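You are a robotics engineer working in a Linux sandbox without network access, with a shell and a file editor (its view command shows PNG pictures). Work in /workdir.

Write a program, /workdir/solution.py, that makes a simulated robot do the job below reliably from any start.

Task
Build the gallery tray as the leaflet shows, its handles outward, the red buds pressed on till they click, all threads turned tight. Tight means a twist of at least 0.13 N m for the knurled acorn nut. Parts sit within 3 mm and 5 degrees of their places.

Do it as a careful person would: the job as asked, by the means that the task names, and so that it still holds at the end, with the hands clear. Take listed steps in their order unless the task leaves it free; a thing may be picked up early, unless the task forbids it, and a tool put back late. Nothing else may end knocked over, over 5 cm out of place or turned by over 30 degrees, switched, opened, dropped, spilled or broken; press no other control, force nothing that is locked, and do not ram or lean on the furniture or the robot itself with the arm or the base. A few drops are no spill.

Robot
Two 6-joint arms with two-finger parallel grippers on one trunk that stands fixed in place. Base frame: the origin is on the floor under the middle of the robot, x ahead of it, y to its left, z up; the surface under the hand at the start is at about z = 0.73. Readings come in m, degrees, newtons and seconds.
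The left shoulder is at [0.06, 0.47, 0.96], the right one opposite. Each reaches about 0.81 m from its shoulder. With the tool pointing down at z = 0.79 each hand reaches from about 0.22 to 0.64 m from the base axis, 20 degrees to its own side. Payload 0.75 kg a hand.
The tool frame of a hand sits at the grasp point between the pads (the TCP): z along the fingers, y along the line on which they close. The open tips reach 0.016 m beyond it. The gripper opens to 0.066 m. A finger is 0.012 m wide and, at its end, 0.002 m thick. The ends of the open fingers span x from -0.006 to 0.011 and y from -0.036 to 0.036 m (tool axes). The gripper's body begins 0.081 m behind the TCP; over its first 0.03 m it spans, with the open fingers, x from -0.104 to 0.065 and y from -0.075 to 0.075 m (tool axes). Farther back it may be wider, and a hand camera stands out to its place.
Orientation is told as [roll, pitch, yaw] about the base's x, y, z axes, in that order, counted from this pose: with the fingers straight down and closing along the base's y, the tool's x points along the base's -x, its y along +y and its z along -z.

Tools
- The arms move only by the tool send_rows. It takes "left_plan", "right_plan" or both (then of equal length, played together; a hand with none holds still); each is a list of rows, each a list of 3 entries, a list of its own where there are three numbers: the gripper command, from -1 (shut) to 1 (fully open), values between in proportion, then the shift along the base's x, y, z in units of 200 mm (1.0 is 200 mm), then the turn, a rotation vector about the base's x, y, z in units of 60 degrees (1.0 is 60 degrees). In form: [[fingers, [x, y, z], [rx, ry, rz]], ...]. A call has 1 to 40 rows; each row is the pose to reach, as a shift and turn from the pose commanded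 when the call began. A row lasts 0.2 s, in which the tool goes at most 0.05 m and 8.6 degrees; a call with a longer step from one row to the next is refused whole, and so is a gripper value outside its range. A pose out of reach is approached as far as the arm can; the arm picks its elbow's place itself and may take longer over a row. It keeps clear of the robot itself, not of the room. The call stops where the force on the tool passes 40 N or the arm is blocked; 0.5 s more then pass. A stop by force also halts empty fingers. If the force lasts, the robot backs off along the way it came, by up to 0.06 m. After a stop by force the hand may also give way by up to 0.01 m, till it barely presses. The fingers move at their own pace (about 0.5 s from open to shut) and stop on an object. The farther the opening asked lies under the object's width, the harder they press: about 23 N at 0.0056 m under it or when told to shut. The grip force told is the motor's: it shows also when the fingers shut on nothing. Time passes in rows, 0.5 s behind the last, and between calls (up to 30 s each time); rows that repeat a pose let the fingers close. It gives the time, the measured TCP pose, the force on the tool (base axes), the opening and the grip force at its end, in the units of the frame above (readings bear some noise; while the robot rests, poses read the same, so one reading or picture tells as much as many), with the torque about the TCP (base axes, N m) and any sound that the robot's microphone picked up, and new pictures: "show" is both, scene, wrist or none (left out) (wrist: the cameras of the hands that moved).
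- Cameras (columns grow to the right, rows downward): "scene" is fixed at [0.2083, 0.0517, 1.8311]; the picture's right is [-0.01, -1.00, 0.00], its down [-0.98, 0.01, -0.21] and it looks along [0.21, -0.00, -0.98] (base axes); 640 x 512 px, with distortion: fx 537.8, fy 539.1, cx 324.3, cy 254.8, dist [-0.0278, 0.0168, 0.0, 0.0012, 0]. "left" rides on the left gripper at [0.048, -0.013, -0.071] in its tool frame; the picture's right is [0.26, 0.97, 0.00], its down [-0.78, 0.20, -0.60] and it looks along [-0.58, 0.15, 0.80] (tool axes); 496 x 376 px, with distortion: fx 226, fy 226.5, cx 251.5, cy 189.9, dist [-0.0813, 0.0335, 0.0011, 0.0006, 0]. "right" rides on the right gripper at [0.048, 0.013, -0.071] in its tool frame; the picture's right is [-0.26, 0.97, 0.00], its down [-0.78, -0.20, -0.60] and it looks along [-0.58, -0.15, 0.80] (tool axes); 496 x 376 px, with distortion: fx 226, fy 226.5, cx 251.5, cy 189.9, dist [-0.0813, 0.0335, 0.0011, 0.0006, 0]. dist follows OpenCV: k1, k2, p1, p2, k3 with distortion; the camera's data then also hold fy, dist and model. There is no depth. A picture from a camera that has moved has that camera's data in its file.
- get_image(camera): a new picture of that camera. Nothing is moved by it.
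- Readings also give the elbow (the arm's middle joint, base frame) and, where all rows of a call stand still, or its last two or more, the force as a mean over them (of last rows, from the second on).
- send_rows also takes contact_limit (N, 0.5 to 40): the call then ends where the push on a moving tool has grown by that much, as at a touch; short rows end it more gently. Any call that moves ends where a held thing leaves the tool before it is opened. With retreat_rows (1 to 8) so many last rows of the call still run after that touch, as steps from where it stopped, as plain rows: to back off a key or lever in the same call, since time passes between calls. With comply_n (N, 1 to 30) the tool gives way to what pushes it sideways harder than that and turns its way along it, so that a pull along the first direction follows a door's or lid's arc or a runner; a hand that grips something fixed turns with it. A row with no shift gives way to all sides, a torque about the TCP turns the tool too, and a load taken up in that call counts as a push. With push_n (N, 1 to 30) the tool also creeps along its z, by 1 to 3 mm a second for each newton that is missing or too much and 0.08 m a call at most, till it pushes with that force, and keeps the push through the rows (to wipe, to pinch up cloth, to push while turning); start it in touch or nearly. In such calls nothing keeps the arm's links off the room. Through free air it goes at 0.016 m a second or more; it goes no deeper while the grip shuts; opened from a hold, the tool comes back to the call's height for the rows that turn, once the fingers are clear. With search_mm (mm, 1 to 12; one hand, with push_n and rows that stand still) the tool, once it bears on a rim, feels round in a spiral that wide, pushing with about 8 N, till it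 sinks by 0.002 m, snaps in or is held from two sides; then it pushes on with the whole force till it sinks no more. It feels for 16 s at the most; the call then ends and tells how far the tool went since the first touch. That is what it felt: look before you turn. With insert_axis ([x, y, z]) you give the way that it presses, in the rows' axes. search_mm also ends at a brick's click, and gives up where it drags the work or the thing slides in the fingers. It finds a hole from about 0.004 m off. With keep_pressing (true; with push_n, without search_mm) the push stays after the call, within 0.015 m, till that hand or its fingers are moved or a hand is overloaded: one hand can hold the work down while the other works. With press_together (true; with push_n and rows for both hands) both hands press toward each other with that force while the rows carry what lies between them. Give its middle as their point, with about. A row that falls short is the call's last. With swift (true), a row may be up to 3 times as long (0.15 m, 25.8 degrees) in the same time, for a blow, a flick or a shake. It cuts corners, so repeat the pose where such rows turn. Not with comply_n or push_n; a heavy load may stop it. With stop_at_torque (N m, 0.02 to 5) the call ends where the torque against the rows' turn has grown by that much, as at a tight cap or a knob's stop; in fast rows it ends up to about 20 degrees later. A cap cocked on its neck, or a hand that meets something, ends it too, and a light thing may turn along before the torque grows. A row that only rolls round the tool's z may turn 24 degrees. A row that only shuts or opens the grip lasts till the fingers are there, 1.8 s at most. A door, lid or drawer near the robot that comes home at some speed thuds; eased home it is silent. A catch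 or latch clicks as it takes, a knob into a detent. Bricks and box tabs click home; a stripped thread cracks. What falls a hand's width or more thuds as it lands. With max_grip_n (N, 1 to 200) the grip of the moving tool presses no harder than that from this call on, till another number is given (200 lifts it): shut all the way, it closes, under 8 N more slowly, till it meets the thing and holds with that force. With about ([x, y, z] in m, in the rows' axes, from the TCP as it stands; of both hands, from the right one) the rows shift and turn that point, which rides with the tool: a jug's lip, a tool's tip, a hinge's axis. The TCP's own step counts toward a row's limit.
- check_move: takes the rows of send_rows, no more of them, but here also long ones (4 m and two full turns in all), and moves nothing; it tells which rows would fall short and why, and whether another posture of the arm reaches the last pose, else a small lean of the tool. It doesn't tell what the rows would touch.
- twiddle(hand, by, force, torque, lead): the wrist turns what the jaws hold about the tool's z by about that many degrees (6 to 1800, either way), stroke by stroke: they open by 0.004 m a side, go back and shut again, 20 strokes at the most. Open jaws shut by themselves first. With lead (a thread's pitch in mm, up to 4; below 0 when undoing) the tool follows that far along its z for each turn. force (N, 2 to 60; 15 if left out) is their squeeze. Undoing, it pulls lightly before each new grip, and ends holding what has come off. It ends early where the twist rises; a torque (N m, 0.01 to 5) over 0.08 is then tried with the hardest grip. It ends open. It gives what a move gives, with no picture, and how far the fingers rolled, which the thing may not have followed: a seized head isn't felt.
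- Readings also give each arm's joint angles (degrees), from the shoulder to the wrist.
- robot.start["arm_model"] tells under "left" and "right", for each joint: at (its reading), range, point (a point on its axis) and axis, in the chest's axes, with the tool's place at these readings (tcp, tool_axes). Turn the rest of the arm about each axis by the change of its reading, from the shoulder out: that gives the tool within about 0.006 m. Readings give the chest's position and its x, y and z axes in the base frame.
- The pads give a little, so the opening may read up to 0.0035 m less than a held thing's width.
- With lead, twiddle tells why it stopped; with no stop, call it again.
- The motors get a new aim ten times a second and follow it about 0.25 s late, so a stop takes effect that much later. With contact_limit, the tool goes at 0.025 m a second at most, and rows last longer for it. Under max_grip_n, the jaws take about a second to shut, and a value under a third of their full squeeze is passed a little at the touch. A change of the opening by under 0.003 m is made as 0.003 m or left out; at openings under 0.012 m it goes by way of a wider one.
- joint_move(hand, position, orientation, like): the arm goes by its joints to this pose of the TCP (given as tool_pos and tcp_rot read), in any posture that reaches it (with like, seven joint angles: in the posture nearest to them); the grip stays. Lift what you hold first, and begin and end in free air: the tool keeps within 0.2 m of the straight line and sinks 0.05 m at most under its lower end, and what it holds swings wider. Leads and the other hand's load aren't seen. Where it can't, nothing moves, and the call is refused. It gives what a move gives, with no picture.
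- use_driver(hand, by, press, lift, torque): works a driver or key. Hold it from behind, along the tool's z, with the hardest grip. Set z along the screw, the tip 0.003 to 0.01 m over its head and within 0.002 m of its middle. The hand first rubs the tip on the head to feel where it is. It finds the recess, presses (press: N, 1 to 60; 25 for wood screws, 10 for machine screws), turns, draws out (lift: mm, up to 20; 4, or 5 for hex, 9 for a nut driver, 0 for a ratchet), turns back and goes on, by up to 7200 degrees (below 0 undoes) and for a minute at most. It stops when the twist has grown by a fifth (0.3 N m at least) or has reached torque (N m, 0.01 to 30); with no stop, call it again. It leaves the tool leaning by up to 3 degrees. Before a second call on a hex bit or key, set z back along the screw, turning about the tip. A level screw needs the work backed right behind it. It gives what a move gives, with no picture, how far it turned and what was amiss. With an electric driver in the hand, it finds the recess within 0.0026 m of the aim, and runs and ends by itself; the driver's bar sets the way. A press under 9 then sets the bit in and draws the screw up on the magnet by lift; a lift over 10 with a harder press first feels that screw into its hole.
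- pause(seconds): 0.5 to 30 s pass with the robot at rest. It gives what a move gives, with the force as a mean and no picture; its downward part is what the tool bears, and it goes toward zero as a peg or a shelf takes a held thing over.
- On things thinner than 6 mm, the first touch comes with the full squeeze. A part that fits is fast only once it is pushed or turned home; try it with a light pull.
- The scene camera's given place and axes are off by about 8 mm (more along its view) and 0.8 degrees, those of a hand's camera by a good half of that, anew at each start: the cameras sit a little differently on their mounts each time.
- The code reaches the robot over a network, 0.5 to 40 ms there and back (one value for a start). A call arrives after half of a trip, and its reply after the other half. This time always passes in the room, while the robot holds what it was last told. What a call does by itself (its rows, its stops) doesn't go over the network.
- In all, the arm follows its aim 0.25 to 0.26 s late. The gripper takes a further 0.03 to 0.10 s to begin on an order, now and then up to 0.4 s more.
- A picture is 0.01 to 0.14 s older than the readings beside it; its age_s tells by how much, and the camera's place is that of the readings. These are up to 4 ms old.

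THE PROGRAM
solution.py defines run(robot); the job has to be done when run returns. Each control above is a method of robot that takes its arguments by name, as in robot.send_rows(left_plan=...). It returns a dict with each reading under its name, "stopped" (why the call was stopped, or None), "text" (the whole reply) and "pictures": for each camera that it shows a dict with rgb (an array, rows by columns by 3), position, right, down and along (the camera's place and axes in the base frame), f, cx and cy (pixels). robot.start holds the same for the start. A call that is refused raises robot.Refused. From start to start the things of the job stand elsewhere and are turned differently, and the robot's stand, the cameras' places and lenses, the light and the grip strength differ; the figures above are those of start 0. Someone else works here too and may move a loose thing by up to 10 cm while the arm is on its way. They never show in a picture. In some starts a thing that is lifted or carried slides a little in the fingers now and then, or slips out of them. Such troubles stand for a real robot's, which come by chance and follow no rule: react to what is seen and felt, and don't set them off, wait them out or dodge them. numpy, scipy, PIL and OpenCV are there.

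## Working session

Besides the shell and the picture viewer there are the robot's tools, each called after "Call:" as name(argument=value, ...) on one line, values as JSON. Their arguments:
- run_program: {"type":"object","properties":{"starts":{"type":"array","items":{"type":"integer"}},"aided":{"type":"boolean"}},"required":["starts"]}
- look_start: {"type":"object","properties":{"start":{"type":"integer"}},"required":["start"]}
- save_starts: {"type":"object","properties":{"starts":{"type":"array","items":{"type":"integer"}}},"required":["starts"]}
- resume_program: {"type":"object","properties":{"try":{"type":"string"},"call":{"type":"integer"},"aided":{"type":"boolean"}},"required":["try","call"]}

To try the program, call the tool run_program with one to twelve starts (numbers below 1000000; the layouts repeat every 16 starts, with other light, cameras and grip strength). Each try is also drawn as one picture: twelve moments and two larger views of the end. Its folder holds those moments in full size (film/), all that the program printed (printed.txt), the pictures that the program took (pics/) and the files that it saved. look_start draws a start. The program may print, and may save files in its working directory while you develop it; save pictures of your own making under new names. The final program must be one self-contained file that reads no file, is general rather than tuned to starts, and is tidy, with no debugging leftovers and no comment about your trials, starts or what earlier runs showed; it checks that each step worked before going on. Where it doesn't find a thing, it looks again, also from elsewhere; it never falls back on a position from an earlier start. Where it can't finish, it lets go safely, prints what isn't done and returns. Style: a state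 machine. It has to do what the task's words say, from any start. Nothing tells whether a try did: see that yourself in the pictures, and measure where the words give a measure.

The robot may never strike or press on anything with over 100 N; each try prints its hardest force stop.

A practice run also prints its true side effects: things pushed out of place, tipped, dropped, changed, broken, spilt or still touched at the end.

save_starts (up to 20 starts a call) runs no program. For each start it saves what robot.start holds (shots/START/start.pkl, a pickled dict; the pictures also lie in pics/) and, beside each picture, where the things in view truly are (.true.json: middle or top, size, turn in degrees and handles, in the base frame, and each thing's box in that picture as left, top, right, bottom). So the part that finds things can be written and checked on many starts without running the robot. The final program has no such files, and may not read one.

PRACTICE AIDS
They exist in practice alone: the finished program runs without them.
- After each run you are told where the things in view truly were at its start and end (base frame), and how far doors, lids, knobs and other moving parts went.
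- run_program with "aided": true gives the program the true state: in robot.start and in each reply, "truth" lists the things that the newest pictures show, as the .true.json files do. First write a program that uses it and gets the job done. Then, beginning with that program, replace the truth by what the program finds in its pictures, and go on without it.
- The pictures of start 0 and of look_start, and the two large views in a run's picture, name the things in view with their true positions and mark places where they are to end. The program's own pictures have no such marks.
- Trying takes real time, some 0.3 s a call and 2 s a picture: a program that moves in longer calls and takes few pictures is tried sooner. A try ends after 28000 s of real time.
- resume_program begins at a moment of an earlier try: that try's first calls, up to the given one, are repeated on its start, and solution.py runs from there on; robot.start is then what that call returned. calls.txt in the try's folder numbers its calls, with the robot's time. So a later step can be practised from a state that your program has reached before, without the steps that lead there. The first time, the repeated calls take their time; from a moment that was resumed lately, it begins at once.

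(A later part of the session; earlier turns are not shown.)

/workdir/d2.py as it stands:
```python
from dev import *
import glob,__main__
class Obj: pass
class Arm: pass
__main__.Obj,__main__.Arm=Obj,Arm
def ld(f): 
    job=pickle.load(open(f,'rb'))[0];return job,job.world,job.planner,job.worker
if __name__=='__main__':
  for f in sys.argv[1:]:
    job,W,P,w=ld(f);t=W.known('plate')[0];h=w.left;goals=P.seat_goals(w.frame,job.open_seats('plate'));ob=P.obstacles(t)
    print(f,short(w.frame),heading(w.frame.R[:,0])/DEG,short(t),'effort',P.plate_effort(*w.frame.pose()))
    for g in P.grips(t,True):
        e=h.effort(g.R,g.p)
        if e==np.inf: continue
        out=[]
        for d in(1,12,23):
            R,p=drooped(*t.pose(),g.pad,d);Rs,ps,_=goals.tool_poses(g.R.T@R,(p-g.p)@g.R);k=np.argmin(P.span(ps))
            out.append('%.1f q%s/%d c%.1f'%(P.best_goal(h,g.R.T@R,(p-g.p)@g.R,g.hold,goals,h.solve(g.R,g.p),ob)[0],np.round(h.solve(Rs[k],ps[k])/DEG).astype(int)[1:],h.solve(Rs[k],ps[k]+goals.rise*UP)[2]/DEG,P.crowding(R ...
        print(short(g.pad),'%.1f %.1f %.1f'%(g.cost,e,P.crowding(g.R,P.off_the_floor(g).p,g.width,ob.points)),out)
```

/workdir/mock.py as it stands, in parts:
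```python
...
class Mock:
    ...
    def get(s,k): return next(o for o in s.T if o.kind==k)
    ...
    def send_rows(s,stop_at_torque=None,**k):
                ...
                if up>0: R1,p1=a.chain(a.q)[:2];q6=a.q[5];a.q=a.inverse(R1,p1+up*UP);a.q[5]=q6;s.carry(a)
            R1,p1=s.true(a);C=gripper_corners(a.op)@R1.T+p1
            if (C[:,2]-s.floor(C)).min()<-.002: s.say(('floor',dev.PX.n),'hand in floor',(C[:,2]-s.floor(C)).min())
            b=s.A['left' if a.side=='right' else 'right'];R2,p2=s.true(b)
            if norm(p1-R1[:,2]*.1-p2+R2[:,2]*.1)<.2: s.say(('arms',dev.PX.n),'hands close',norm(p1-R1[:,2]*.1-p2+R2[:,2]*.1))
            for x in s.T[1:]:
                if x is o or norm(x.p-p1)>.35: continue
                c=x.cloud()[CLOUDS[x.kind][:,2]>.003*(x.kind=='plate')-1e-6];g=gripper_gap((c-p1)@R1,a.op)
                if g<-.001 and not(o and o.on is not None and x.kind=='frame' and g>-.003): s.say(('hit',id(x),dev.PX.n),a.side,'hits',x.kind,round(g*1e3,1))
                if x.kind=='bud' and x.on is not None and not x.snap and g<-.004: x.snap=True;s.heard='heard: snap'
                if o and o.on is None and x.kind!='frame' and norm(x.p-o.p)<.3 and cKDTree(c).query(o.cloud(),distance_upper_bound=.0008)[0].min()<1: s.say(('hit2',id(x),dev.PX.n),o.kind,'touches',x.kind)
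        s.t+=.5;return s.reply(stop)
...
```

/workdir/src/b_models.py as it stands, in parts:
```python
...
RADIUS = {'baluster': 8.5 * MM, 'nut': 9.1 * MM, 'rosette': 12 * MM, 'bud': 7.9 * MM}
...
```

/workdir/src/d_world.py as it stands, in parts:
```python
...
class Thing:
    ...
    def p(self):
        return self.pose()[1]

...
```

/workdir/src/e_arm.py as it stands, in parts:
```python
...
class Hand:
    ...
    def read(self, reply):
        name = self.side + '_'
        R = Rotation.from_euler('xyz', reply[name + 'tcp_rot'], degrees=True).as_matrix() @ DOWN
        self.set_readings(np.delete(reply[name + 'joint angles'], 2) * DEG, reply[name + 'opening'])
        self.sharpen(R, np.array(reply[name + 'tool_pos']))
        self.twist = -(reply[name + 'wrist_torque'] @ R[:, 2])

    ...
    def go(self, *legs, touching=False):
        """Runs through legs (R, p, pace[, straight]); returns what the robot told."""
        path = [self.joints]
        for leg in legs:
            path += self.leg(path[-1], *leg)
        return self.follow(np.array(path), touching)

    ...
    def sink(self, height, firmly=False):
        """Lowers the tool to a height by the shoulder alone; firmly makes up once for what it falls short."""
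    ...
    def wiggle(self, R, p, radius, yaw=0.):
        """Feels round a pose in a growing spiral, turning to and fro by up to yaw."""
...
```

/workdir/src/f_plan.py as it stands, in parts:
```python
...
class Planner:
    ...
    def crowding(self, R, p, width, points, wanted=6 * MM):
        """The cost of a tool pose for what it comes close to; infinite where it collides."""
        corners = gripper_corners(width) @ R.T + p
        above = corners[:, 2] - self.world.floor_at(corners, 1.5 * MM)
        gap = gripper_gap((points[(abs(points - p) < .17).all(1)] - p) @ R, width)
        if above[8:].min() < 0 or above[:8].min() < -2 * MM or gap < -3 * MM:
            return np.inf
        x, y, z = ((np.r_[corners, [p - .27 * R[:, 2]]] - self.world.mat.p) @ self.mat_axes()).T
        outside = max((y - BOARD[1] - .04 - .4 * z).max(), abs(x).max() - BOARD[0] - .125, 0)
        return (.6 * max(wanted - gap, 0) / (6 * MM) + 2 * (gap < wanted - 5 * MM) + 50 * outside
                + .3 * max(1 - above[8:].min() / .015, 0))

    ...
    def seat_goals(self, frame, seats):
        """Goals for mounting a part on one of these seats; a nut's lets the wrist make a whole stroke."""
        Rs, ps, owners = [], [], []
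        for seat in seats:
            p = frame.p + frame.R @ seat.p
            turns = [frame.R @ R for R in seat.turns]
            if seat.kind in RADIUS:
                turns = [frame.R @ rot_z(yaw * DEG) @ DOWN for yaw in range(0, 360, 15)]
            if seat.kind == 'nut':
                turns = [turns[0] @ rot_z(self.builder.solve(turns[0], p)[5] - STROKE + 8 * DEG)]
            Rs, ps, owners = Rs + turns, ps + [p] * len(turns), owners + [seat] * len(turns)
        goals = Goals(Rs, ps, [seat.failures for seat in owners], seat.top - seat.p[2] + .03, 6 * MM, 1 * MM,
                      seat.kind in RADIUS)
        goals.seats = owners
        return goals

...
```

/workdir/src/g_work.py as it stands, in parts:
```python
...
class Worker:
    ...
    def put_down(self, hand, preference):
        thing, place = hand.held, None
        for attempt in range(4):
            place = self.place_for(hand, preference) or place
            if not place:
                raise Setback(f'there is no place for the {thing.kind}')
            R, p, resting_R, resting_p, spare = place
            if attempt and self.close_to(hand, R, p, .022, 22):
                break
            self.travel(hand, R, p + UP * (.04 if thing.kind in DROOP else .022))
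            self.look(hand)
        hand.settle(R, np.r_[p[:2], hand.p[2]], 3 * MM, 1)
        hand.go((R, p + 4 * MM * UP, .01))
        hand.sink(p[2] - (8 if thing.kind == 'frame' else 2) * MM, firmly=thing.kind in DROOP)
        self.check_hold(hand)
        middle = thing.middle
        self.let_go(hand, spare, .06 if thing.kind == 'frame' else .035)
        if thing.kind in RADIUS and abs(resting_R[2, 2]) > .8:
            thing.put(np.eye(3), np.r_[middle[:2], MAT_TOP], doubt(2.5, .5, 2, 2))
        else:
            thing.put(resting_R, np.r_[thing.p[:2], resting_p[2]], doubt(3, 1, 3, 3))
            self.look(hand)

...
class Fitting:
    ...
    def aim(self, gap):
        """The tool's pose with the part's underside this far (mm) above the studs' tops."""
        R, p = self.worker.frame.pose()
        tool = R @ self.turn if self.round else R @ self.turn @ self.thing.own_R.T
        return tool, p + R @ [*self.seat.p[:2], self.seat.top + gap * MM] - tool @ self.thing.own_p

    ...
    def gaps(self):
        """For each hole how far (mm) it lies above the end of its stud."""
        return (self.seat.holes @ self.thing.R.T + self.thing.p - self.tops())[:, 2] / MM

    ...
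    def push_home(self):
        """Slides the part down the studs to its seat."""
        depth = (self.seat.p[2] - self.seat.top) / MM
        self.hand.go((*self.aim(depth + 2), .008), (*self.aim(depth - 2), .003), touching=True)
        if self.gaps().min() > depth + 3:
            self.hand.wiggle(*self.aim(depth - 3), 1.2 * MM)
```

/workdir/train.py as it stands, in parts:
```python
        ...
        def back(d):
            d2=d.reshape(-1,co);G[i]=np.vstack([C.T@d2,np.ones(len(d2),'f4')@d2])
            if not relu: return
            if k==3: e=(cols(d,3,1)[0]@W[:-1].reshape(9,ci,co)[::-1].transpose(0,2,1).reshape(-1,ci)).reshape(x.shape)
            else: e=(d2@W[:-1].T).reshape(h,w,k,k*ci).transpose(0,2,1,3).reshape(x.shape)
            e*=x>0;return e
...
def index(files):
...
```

```bash
cd /workdir && cat > ed.py <<'E'
def sub(f,a,b,n=1):
    f={'A':'src/e_arm.py','W':'src/d_world.py','P':'src/f_plan.py','G':'src/g_work.py','J':'src/h_job.py','V':'src/c_view.py','B':'src/b_models.py'}.get(f,f)
    s=open(f).read();assert s.count(a)>=1,(f,a);assert n!=1 or s.count(a)==1,(f,a,s.count(a));open(f,'w').write(s.replace(a,b))
def cut(f,a,z,b):
    f={'A':'src/e_arm.py','W':'src/d_world.py','P':'src/f_plan.py','G':'src/g_work.py','J':'src/h_job.py','V':'src/c_view.py','B':'src/b_models.py'}.get(f,f)
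    s=open(f).read();assert s.count(a)==1,(f,a,s.count(a));i=s.index(a);j=s.index(z,i) if z else len(s);open(f,'w').write(s[:i]+b+s[j:])
E
python - <<'E'
from ed import *
sub('P',"or gap < -3 * MM:","or gap < min(wanted - 4 * MM, -3 * MM):")
sub('P','''        """Goals for mounting a part on one of these seats; a nut's lets the wrist make a whole stroke."""''','''        """Goals for mounting a part on one of these seats. A nut's lets the wrist make a whole stroke; with the
        plate, a stud ends in the finger's hollow back."""''')
sub('P',"""seat.top - seat.p[2] + .03, 6 * MM, 1 * MM,
                      seat.kind in RADIUS)""","""seat.top - seat.p[2] + .03, 6 * MM,
                      (-12 if seat.kind == 'plate' else 1) * MM, seat.kind in RADIUS)""")
cut('G',"        self.hand.go((*self.aim(depth + 2), .008)",None,"""        for gap in np.r_[np.linspace(self.gaps().mean(), depth + 4, 2 + int(-depth / 18))[1:], depth - 2.5]:
            self.hand.go((*self.aim(gap), .007), touching=True)
            if self.gaps().min() > gap + 5.5:
                self.hand.wiggle(*self.aim(gap), 1.2 * MM)
                if self.gaps().min() > gap + 7:
                    break
""")
sub('mock.py',"x.kind=='frame' and g>-.003)","x.kind=='frame' and g>(-.015 if o.kind=='plate' else -.003))")
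E
python build.py; ./trc mk/18 52 70 150 | sed 's/  */ /g'; ./mall.sh 17 18
```

```text
426489 v/w1.pkl
 52 73.4 go l 1 [372.1 273.6 798.9] miss [ 0.4 -0.2 0.8] [-0. -0.1 -0. ] op27.0 Fz0 q [ 31 22 114 3 45 61]
 52 73.4 ===== make_room
 52 73.4 transfer [[frame@[562 81 735]]]
 52 73.4 pick [frame@[562 81 735],[left,right],False]
 52 73.4 grasp [frame@[562 81 735],[left,right]]
 53 77.1 go l 3 [580.8 150.6 839.1] miss [-0.4 -0.3 -0.6] [ 0. 0. -0.] op22.0 Fz0 q [33 47 61 -8 53 29]
 54 77.1 look l 54 plat:1.00/123 fram:0.99/422 | frame[-0.7 0.9 0. ]t3/3
 55 79.3 go l 1 [580.8 150.6 784.2] miss [-0.2 0.1 -0.5] [ 0.1 0. -0. ] op22.0 Fz0 q [33 52 63 -9 46 30]
 56 80.2 line_up 0.2 [-0.2 -0.2 0. ] h5.0
 57 81.3 sink 779.2 miss -0.4 off [-0.2 -0.2 -0.4] op22.0 Fz0
 58 82.0 fingers [] -> 5.0
 59 84.7 go l 1 [580.5 150.3 828.9] miss [ 0.2 -0.1 1.2] [-0.1 -0.1 -0. ] op5.0 Fz0 q [31 46 65 0 47 24]
 60 84.7 look l 60 plat:0.98/88 fram*:0.99/489/s16 | frame[-0.7 0.8 0. ]t3/4
 60 84.7 put_down [left]
 61 86.7 go l 1 [580.6 150.2 851.4] miss [0.4 0. 0.4] [ 0. -0.1 0. ] op5.0 Fz0 q [31 44 64 0 50 24]
 62 93.8 go l 2 [421.1 130.8 824.1] miss [-0.7 -0.1 -1.3] [ 0.1 0.1 -0. ] op5.0 Fz0 q [ 49 49 62 -15 86 144]
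 63 93.8 look l 63 plat:0.92/140 fram*:0.99/487 | frame[-1. 0.8 0.1]t0/0
 64 95.8 go l 1 [421.1 130.8 788.1] miss [-0.1 0.3 -0.8] [0.1 0. 0. ] op5.0 Fz0 q [ 49 52 63 -15 82 145]
 66 99.0 sink 776.1 miss 20.8 off [0. 0. 0.] op5.0 Fz0
 66 99.0 let_go [left,0.01,0.06]
 67 99.0 MOCK left hits frame -1.5
 67 99.7 fingers [0.01504] -> 15.0
 68 99.7 MOCK left hits frame -1.6
 68 101.4 go l 1 [412.1 140.9 824.1] miss [ 0.5 -0.3 1.1] [-0.1 -0.1 -0.1] op15.0 Fz0 q [ 49 49 62 -15 90 143]
 69 101.4 look l 69 plat:0.95/198 fram:1.00/451 | frame[-0.8 0.7 0.1]t0/0
 69 101.4 inspect [[483.8 141. 740.1],1]
 70 105.2 go l 2 [467.9 190.8 906. ] miss [-0.1 0. 0.3] [-0. -0. -0.] op66.0 Fz0 q [ 26 21 95 28 50 117]
# 17
  MOCK 253 hand in floor -0.0081410646057829
  MOCK 266 hands close 0.19463441272310378
  MOCK 267 hands close 0.1782999238966886
  MOCK 365 hand in floor -0.002013206692375147
  MOCK 411 left hits handle -1.5
  MOCK 412 left hits handle -1.5
  MOCK 429 hand in floor -0.0021449276522006455
  MOCK 477 left hits handle -1.3
  MOCK 478 left hits handle -1.5
  MOCK 540 left hits handle -1.8
  MOCK 541 left hits handle -1.9
# 18
  MOCK 67 left hits frame -1.5
  MOCK 68 left hits frame -1.6
  MOCK 119 left hits frame -10.9
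  MOCK 120 left hits frame -8.2
  MOCK 279 hand in floor -0.0020008163430628167
  MOCK 296 hand in floor -0.00699932823644045
  MOCK 454 left hits handle -1.5
  MOCK 455 left hits handle -1.4
  MOCK 520 left hits handle -1.9
  MOCK 521 left hits handle -2.0
  MOCK 585 left hits handle -1.2
```

```bash
cd /workdir && python - <<'E'
from ed import *
sub('G',"""        hand.sink(p[2] - (8 if thing.kind == 'frame' else 2) * MM, firmly=thing.kind in DROOP)
""","""        hand.go((R, p - UP * {'frame': 12, 'plate': 7, 'rail': 5}.get(thing.kind, 2) * MM, .003), touching=True)
""")
E
t(){ ./trc mk/$1 $2 $3 150 | sed 's/  */ /g' | grep -v "pick\|let_go\|find"; }; t 17 246 268 | cut -c1-130; t 17 360 366| cut -c1-130; tail -n 4 mk/o17.txt mk/o18.txt
```

```text
 246 320.1 look r 246 rail*:1.00/333 | rail[-0.3 1.6 0.4]t1/1
 246 320.1 put_down [right]
 247 322.3 go r 1 [ 541.6 -365.4 868.5] miss [ 0. -0.2 0.1] [-0.1 -0. -0.2] op20.2 Fz0 q [14 28 89 -5 54 13]
 248 327.4 go r 2 [476.3 -78.7 798.1] miss [-0.8 0. -1.6] [-0.1 0.1 -0. ] op20.2 Fz0 q [47 50 63 -9 59 47]
 249 327.4 look r 249 rail*:1.00/334 | rail[-0.4 1.6 0.6]t0/0
 250 329.4 go r 1 [476.3 -78.7 762.1] miss [-0.4 -0.2 -1. ] [-0.1 0.1 0. ] op20.2 Fz0 q [46 53 64 -9 55 47]
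 252 331.6 sink 756.1 miss 9.4 off [0. 0. 0.] op20.2 Fz0
 253 331.6 MOCK hand in floor -0.0081410646057829
 253 332.3 fingers [0.03016] -> 30.2
 254 333.8 go r 1 [470. -83.7 784.6] miss [0.3 0.4 1.1] [ 0.1 -0.1 0. ] op30.2 Fz0 q [46 50 64 -9 59 47]
 255 333.8 look r 255 rail:1.00/359 | 
 255 333.8 ===== rail
 255 333.8 grasp [rail@[469 32 740],[left]]
 256 338.0 go r 2 [ 310. -380. 950.] miss [-0.2 -0.2 -0. ] [-0. -0. 0.] op30.2 Fz0 q [ 22 -14 127 -4 66 20]
 257 342.7 go l 2 [396.8 30.1 783.8] miss [-0.4 0.1 -0.9] [ 0.1 0.1 -0.1] op26.0 Fz0 q [ 51 49 67 4 59 -44]
 258 342.7 look l 258 rail:1.00/448 | 
 259 344.3 go l 1 [396.7 30. 763.5] miss [ 0. 0.3 -0.6] [ 0.1 -0. -0. ] op26.0 Fz0 q [ 51 51 67 4 57 -44]
 260 345.2 line_up 0.3 [-0.2 -0.1 0. ] h4.6
 261 346.3 sink 758.5 miss -0.3 off [-0.3 0. -0.3] op26.0 Fz0
 262 347.0 fingers [] -> 14.3
 263 349.7 go l 1 [396.1 30. 808.2] miss [ 0.2 -0.4 1.2] [-0.1 -0.1 0. ] op14.3 Fz0 q [ 52 46 67 3 61 -43]
 264 349.7 look l 264 rail*:0.93/458 | rail[-0.3 1.6 0.4]t1/1
 264 349.7 post_watcher [[515.6 343.7 800. ]]
 265 353.7 go r 1 [ 368.9 105.4 1053.4] miss [-0.2 0.4 -0.6] [-0. -0. 0.] op66.0 Fz0 q [64 39 41 -6 61 2]
 265 353.7 mount [[seat-rail[0 0]],[right]]
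 265 353.7 engage []
 266 353.7 MOCK hands close 0.19463441272310378
 266 355.6 go l 1 [396.2 29.6 866.2] miss [-0. -0. 0.2] [-0. -0. -0.] op14.3 Fz0 q [ 52 42 64 3 68 -42]
 267 355.6 MOCK hands close 0.1782999238966886
 267 359.9 go l 2 [443.3 341.7 863.8] miss [0.2 0.2 1.4] [-0.1 -0.2 0. ] op14.3 Fz0 q [ 16 17 107 7 53 -81]
 268 359.9 look l 268 plat:1.00/184 fram:1.00/58 rail*:0.93/458 | frame[-0.1 1.7 0.2]t0/0 rail[-0.4 1.9 0.3]t0/0
 360 476.0 go r 3 [371.3 48.1 778.9] miss [-0.4 -0.2 -0.6] [-0.1 0. 0. ] op18.5 Fz0 q [ 56 50 69 18 40 130]
 361 476.0 look r 361 nut*:0.96/40 | nut[-0.2 1.6 0.2]t3/4
 362 477.6 go r 1 [371.7 68.6 778.4] miss [-0. 0.1 -0.1] [ 0. 0. -0.] op18.5 Fz0 q [ 57 56 58 15 48 136]
 363 478.9 go r 1 [371.7 68.6 761. ] miss [-0.2 -0.1 -0.4] [-0.1 -0. 0.1] op18.5 Fz0 q [ 57 58 58 15 46 135]
 364 480.0 sink 755.0 miss 2.1 off [0. 0. 0.] op18.5 Fz0
 365 480.0 MOCK hand in floor -0.002013206692375147
 365 480.7 fingers [0.02847] -> 28.5
 366 482.2 go r 1 [370.1 66.1 789.1] miss [0.2 0.3 1.3] [ 0.1 -0. -0. ] op28.5 Fz0 q [ 57 54 58 14 50 136]
 366 482.2 ===== nut
 366 482.2 grasp [nut@[370 75 740],[left]]
==> mk/o17.txt <==
  MOCK 641 hand in floor -0.00223908663607586
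The tray is built.
state done calls 734 sim 1117s real 77s cpu 53s setbacks 0
[]

==> mk/o18.txt <==
  MOCK 663 left hits handle -1.1
The tray is built.
state done calls 787 sim 1177s real 83s cpu 58s setbacks 0
[]
```

```bash
cd /workdir && tail -5 v/w2.log && cat v/current && ps aux | grep -c train.py && wc -l src/*.py
```

```text
587 0.1 [0.6567 0.7583]
871 0.15 [0.6286 0.7664]
1139 0.2 [0.6268 0.7669]
1368 0.25 [0.6221 0.7705]
1661 0.3 [0.6265 0.7678]
v/w1.pkl
2
    68 src/a_geom.py
   160 src/b_models.py
   202 src/c_view.py
   401 src/d_world.py
   320 src/e_arm.py
   438 src/f_plan.py
   473 src/g_work.py
   260 src/h_job.py
  2322 total
```

```bash
cd /workdir && cat src/e_arm.py
```

```text
# ---------------------------------------------------------------- the arms

LINKS = np.array([[0, 0, 0], [.0595, 0, .3], [0, 0, .2], [0, 0, .1], [0, 0, .1048], [0, 0, .095]])
LOWEST = np.array([-170, -95, 32, -120, 12, -168]) * DEG
HIGHEST = np.array([170, 67, 165, 120, 120, 168]) * DEG
DOWN = np.diag([-1., 1., -1.])
WIDE_OPEN = .066
WRIST_JUMP = .38 * DEG


class Setback(Exception):
    """A step didn't work out; the state machine goes on from what it then sees."""


class Stuck(Exception):
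    """The job can't be finished."""


def camera_pose(picture):
    left, _, right = np.linalg.svd(np.c_[picture['right'], picture['down'], picture['along']])
    return left @ right, np.array(picture['position'])


class Hand:
    """An arm with its gripper and camera. Poses are true ones: the joints' readings plus the learnt errors."""

    def __init__(self, robot, world, side):
        self.robot, self.world, self.side, self.sign = robot, world, side, -1 if side == 'left' else 1
        self.shoulder = np.array([.06, -self.sign * .47, .96])
        self.slots, self.errors = world.take_slots(15), np.zeros(15)
        self.lost, self.grip, self.fingers = False, 1., []
        self.held, self.hold, self.caught, self.taken_from = None, 0., False, None
        self.sag, self.unladen, self.moves = np.zeros(6), np.zeros(6), 0
        self.read(robot.start)
        self.aim, self.last_look = self.chain(self.joints)[:2], self.joints
        self.wander = np.array([.6 * MM] * 3 + [.2 * DEG] * 3) ** 2
        world.covariance[self.slots, self.slots] = np.r_[(np.array([1.5, .4, .55, 2.8, 1.8, 2.6]) * DEG) ** 2,
                                                         (np.array([6, 2.5, 2]) * MM) ** 2, self.wander]
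        self.joints = self.inverse(DOWN, np.array([.52, -self.sign * .3, .8]))
        world.measure(self.jacobian()[:3], np.diag((np.array([1.5, 2.5, 1.5]) * MM) ** -2), np.zeros(3))
        self.read(robot.start)
        self.camera = Thing(world, 'camera', *camera_pose(robot.start['pictures'][side]), doubt(4, 4, .4, .4), self)
        self.mount = self.camera.own_R, self.camera.own_p
        self.fingers = [Thing(world, 'finger' + end, *self.pose(), np.zeros((6, 6)), self) for end in '+-']
        world.hands.append(self)
        self.read(robot.start)

    def chain(self, joints):
        """The tool's axes and place by the readings alone, and each joint's axis and place."""
        R, p, axes, places = np.eye(3), self.shoulder, [], []
        for angle, axis, link in zip(joints, 'zyyzyz', LINKS):
            axes.append(R[:, 2] * self.sign if axis == 'z' else R[:, 1])
            places.append(p)
            R = R @ (rot_z(self.sign * angle) if axis == 'z' else rot_y(angle))
            p = p + R @ link
        return R, p, np.array(axes), np.array(places)

    def inverse(self, R, p):
        """The joints' angles for one pose or a stack of them."""
        x, y, z = np.moveaxis(p - (LINKS[4, 2] + LINKS[5, 2]) * R[..., 2] - self.shoulder, -1, 0)
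        far, upper, fore = np.sqrt(x * x + y * y + z * z), norm(LINKS[1]), LINKS[2, 2] + LINKS[3, 2]
        swivel, lean = np.arctan2(y, x), np.arctan2(np.hypot(x, y), z)
        first = lean - np.arccos(np.minimum((upper ** 2 + far ** 2 - fore ** 2) / (2 * upper * far), 1))
        second = lean + np.arccos(np.minimum((fore ** 2 + far ** 2 - upper ** 2) / (2 * fore * far), 1))
        first = first - np.arctan2(LINKS[1, 0], LINKS[1, 2])
        along = np.stack([np.sin(second) * np.cos(swivel), np.sin(second) * np.sin(swivel), np.cos(second)], -1)
        across = np.stack([-np.sin(swivel), np.cos(swivel), 0 * swivel], -1)
        W = np.stack([np.cross(across, along), across, along], -2) @ R
        twist, roll = np.arctan2(W[..., 1, 2], W[..., 0, 2]), np.arctan2(W[..., 2, 1], -W[..., 2, 0])
        return np.stack([self.sign * swivel, first, second - first, self.sign * twist,
                         np.arccos(np.clip(W[..., 2, 2], -1, 1)), self.sign * roll], -1)

    def solve(self, R, p, near=None):
        """The readings at which the tool truly has this pose."""
        joints = self.inverse(turn(-self.errors[12:]) @ R, p - self.errors[6:9] - self.errors[9:12]) - self.errors[:6]
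        middle = 0 if near is None else near[5]
        joints[..., 5] = (joints[..., 5] - middle + np.pi) % (2 * np.pi) - np.pi + middle
        return joints

    def effort(self, R, p, start=None):
        """The cost of poses: for joints near their limits and for the way from start; infinite out of reach."""
        joints = self.solve(R, p)
        ease = np.minimum(joints - LOWEST, HIGHEST - joints).min(-1)
        way = 0 if start is None else .12 * abs(joints - start).max(-1)
        return np.where(ease > 0, .5 * np.maximum(1 - ease / (14 * DEG), 0) + way, np.inf)

    def pose(self):
        R, p = self.chain(self.joints + self.errors[:6])[:2]
        return turn(self.errors[12:]) @ R, p + self.errors[6:9] + self.errors[9:12]

    @property
    def R(self):
        return self.pose()[0]

    @property
    def p(self):
        return self.pose()[1]

    def jacobian(self):
        _, p, axes, places = self.chain(self.joints + self.errors[:6])
        J = np.zeros((6, len(self.world.covariance)))
        J[:, self.slots] = np.c_[np.r_[np.cross(axes, p - places).T, axes.T], np.eye(6)[:, :3], np.eye(6)]
        return J

    def correct(self, change):
        self.errors += change

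    def forget_posture(self, kept):
        """Lets the part of the error that goes with posture and load fade."""
        slots, covariance = self.slots[9:], self.world.covariance
        self.errors[9:] *= kept
        covariance[slots] *= kept
        covariance[:, slots] *= kept
        covariance[slots, slots] += (1 - kept ** 2) * self.wander

    def stand_at(self, joints, opening):
        moved = norm((joints - self.last_look) * [1, 1, 1, .6, .6, .25])
        self.forget_posture(np.exp(-(moved / .45) ** 2 - moved / 2))
        self.last_look = joints
        self.set_readings(joints, opening)

    def set_readings(self, joints, opening):
        self.joints, self.opening = joints, opening
        for finger_, end in zip(self.fingers, (1, -1)):
            finger_.own_p = np.array([0, end * opening / 2, 0])

    def read(self, reply):
        name = self.side + '_'
        R = Rotation.from_euler('xyz', reply[name + 'tcp_rot'], degrees=True).as_matrix() @ DOWN
        self.set_readings(np.delete(reply[name + 'joint angles'], 2) * DEG, reply[name + 'opening'])
        self.sharpen(R, np.array(reply[name + 'tool_pos']))
        self.twist = -(reply[name + 'wrist_torque'] @ R[:, 2])

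    def read_camera(self, picture):
        R, p = camera_pose(picture)
        R = R @ self.mount[0].T
        self.sharpen(R, p - R @ self.mount[1])

    def sharpen(self, R, p):
        """Refines the joints' angles by the tool's pose, which is told more finely."""
        rough_R, rough_p, axes, places = self.chain(self.joints)
        J = np.r_[np.cross(axes, rough_p - places).T / (.1 * MM), axes.T / (.06 * DEG), np.eye(6) / (.08 * DEG)]
        miss = np.r_[(p - rough_p) / (.1 * MM), turn_of(R @ rough_R.T) / (.06 * DEG), [0] * 6]
        self.joints = self.joints + np.linalg.lstsq(J, miss, rcond=None)[0]

    def send(self, rows, aim, **options):
        try:
            reply = self.robot.send_rows(**{self.side + '_plan': rows}, **options)
        except self.robot.Refused as refusal:
            raise Setback(f'a move was refused: {refusal}')
        self.read(reply)
        self.aim = aim
        if reply['stopped']:
            self.aim = self.chain(self.joints)[:2]
            if 'stop_at_torque' not in options or 'left the tool' in reply['stopped']:
                raise Setback(reply['stopped'])
        return reply

    def begin(self, R, p):
        """A first move, by the joints, after which the commanded pose is known."""
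        angles = Rotation.from_matrix(R @ DOWN).as_euler('xyz', degrees=True)
        posture = np.insert(self.inverse(R, p) / DEG, 2, 0)
        try:
            self.read(self.robot.joint_move(hand=self.side, position=p.tolist(), orientation=angles.tolist(),
                                            like=posture.tolist()))
            self.aim = R, p
        except self.robot.Refused as refusal:
            print(f'The {self.side} arm starts from where it is: {refusal}')

    def slackness(self, joints):
        """How far each joint comes to rest past its aim under its load, and the play that its friction leaves it."""
        _, p, axes, places = self.chain(joints)
        elbow, wrist, tool = ((np.cross(UP, point - places) * axes).sum(1) for point in (places[2], places[4], p))
        levers = .35 * elbow * (np.arange(6) == 1) + .35 * wrist + .3 * tool
        return self.sag + 3 * DEG * levers, np.array([.33, .2 + 1.4 * abs(levers[1]), .45, .1, .08, .33]) * DEG

    def follow(self, path, touching):
        """Plays a path of joint readings, each joint led by its sag and play; learns the sag unless touching."""
        sag, play = self.slackness(self.joints)
        lead = self.inverse(*self.aim) + sag - self.joints
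        lead = np.clip(((lead + np.pi) % (2 * np.pi) - np.pi) / play, -1, 1)
        aims, last = [], len(path) - 1
        for index in range(last):
            ahead = path[min(index + 3, last)] - path[max(min(index, last - 3), 0)]
            lead = np.where(abs(ahead) > np.array([.03, .04, .05, .08, .06, .1]) * DEG, np.sign(ahead), lead / 2)
            sag, play = self.slackness(path[index + 1])
            aims.append(path[index + 1] - sag + lead * play)
        poses, told = [self.chain(joints)[:2] for joints in aims], ''
        while poses:
            (R0, p0), rows = self.aim, []
            R, p = R0, p0
            while poses and len(rows) < 40 and (not rows or norm(rows[-1][2]) < 2.7):
                step, (R, p) = (R, p), poses[0]
                part = min(1, .048 / max(norm(p - step[1]), 1e-9), 8.4 * DEG / max(norm(turn_of(R @ step[0].T)), 1e-9))
                if part < 1:
                    R, p = turn(turn_of(R @ step[0].T) * part) @ step[0], step[1] + (p - step[1]) * part
                else:
                    poses.pop(0)
                rows.append([self.grip, ((p - p0) / .2).tolist(), (turn_of(R @ R0.T) / (60 * DEG)).tolist()])
            told += self.send(rows, (R, p))['text']
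        if not touching:
            self.moves += 1
            excess = self.joints - aims[-1] - sag
            self.sag = self.sag + np.where(abs(lead) == 1, (excess + lead * play) / min(self.moves, 3),
                                           excess - np.clip(excess, -1.2 * play - .1 * DEG, 1.2 * play + .1 * DEG))
        return told

    def change_load(self, laden):
        """Has the sag learnt anew: a heavy part was taken up or put down."""
        self.sag, self.unladen, self.moves = self.sag if laden else self.unladen, self.sag, 0 if laden else 1

    def leg(self, start, R, p, pace, straight=True):
        """The joint readings, row by row, from start to a pose; pace is in m a row."""
        goal = self.solve(R, p, start if straight and norm(turn_of(self.chain(start)[0] @ R.T)) < .3 else None)
        if min((goal - LOWEST).min(), (HIGHEST - goal).min()) < -9 * DEG:
            raise Setback('a pose is out of reach')
        first, last = self.chain(start)[1], self.chain(goal)[1]

        def between(part):
            joints = start + (goal - start) * part
            turned, curved = self.chain(joints)[:2]
            direct = first + (last - first) * part
            place = direct if straight else np.r_[curved[:2], direct[2]]
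            found = self.inverse(turned, place)
            found[5] += 2 * np.pi * np.round((joints[5] - found[5]) / (2 * np.pi))
            return found if found[4] > 6 * DEG and abs(found - joints).max() < .5 else joints

        probes = [self.chain(between(part))[:2] for part in np.linspace(0, 1, 9)]
        length = 8 * max(norm(b[1] - a[1]) for a, b in zip(probes, probes[1:]))
        angle = 8 * max(norm(turn_of(b[0] @ a[0].T)) for a, b in zip(probes, probes[1:]))
        rows = max(length / pace, angle / (min(pace / .03, 1) ** .5 * 7 * DEG))
        if rows < 1 and length < 6 * MM:
            return [between(.7), goal]
        count = int(np.ceil(rows)) + 2
        speeds = np.minimum(np.minimum(np.arange(1, count + 1) / 1.6, np.arange(count, 0, -1) ** 1.5 / 4), 1)
        return [between(part) for part in np.cumsum(speeds) / speeds.sum()]

    def go(self, *legs, touching=False):
        """Runs through legs (R, p, pace[, straight]); returns what the robot told."""
        path = [self.joints]
        for leg in legs:
            path += self.leg(path[-1], *leg)
        return self.follow(np.array(path), touching)

    def settle(self, R, p, tolerance, tries=3):
        for _ in range(tries):
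            if norm((p - self.p) * [1, 1, .5]) < tolerance and norm(turn_of(R @ self.R.T)) < tolerance / .06:
                return
            self.go((R, p, .02))

    def levers(self, points):
        """How points that ride on the tool move with each joint (points x 3 x 6)."""
        _, _, axes, places = self.chain(self.joints + self.errors[:6])
        return np.cross(axes, points[:, None] - places - self.errors[6:9]).transpose(0, 2, 1)

    def line_up(self, own, targets, tolerance):
        """Brings points (tool axes) to where the shoulder alone lowers them on to their targets.

        Elbow and forearm stick and jump, so only the swivel and the wrist make the correction.
        """
        for attempt in range(5):
            points = self.p + own @ self.R.T
            J, miss = self.levers(points), targets - points
            J = np.r_[J[:, :2].reshape(-1, 6), 3 * J[:, 2].mean(0)[None], .03 * np.eye(6)[5:]]
            miss = np.r_[miss[:, :2].ravel(), 3 * miss[:, 2].mean(), 0]

            def fitted(free, pitch=0.):
                change = pitch * np.eye(6)[4]
                change[free] = np.linalg.lstsq(J[:, free], miss - J @ change, rcond=None)[0]
                return np.linalg.norm((miss - J @ change)[:-2].reshape(-1, 2), axis=1).max(), change

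            pitch = fitted([0, 1, 4, 5])[1][4]
            pitch = np.sign(pitch) * np.clip(abs(pitch), WRIST_JUMP, 1.5 * DEG)
            left, change = min(fitted([0, 1, 5]), fitted([0, 1, 5], pitch), key=lambda f: f[0] + .05 * abs(f[1][4]))
            if fitted([1])[0] < max(tolerance, left + .25 * MM) + .15 * MM * attempt:
                return
            change[1] = 0
            self.follow(self.joints + np.outer([0, .6, 1], change), False)

    def sink(self, height, firmly=False):
        """Lowers the tool to a height by the shoulder alone; firmly makes up once for what it falls short."""
        told, beyond = '', 0
        for _ in range(1 + firmly):
            drop = self.p[2] - height
            if drop > .7 * MM:
                beyond += drop * bool(told)
                parts = np.r_[np.linspace(0, 1, int(drop / (3 * MM)) + 2), 1]
                angle = (drop + beyond) / -self.levers(self.p[None])[0, 2, 1]
                told += ' ' + self.follow(self.joints + np.outer(parts * angle, np.eye(6)[1]), True)
        return told

    def relax(self):
        """Takes back the push on whatever the tool is touching."""
        self.follow(np.array([self.joints] * 2), True)

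    def wiggle(self, R, p, radius, yaw=0.):
        """Feels round a pose in a growing spiral, turning to and fro by up to yaw."""
        path = [self.joints]
        for row in range(1, 25):
            part, angle = min(row / 18, 1), row * 2 * np.pi / 9
            turned = rot_z(yaw * part * np.sin(.6 * angle)) @ R
            path.append(self.solve(turned, p + radius * part * level(angle), path[0]))
        self.follow(np.array(path + [self.solve(R, p, path[0])] * 2), True)

    def set_grip(self, width):
        """Opens to this width, or shuts with None, in the rows that follow."""
        self.grip = -1. if width is None else float(np.clip(2 * width / WIDE_OPEN - 1, -1, 1))

    def work_fingers(self, width):
        self.set_grip(width)
        self.send([[self.grip, [0, 0, 0], [0, 0, 0]]], self.aim)

    def roll(self, angle, step=23.8 * DEG, **options):
        """Turns the tool about its own axis: clockwise, seen from behind, for an angle above 0."""
        R, p = self.aim
        angles = np.linspace(0, angle, int(np.ceil(abs(angle) / step)) + 1)[1:]
        rows = [[self.grip, [0, 0, 0], (R[:, 2] * a / (60 * DEG)).tolist()] for a in angles]
        return self.send(rows, (R @ rot_z(angle), p), **options)
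```

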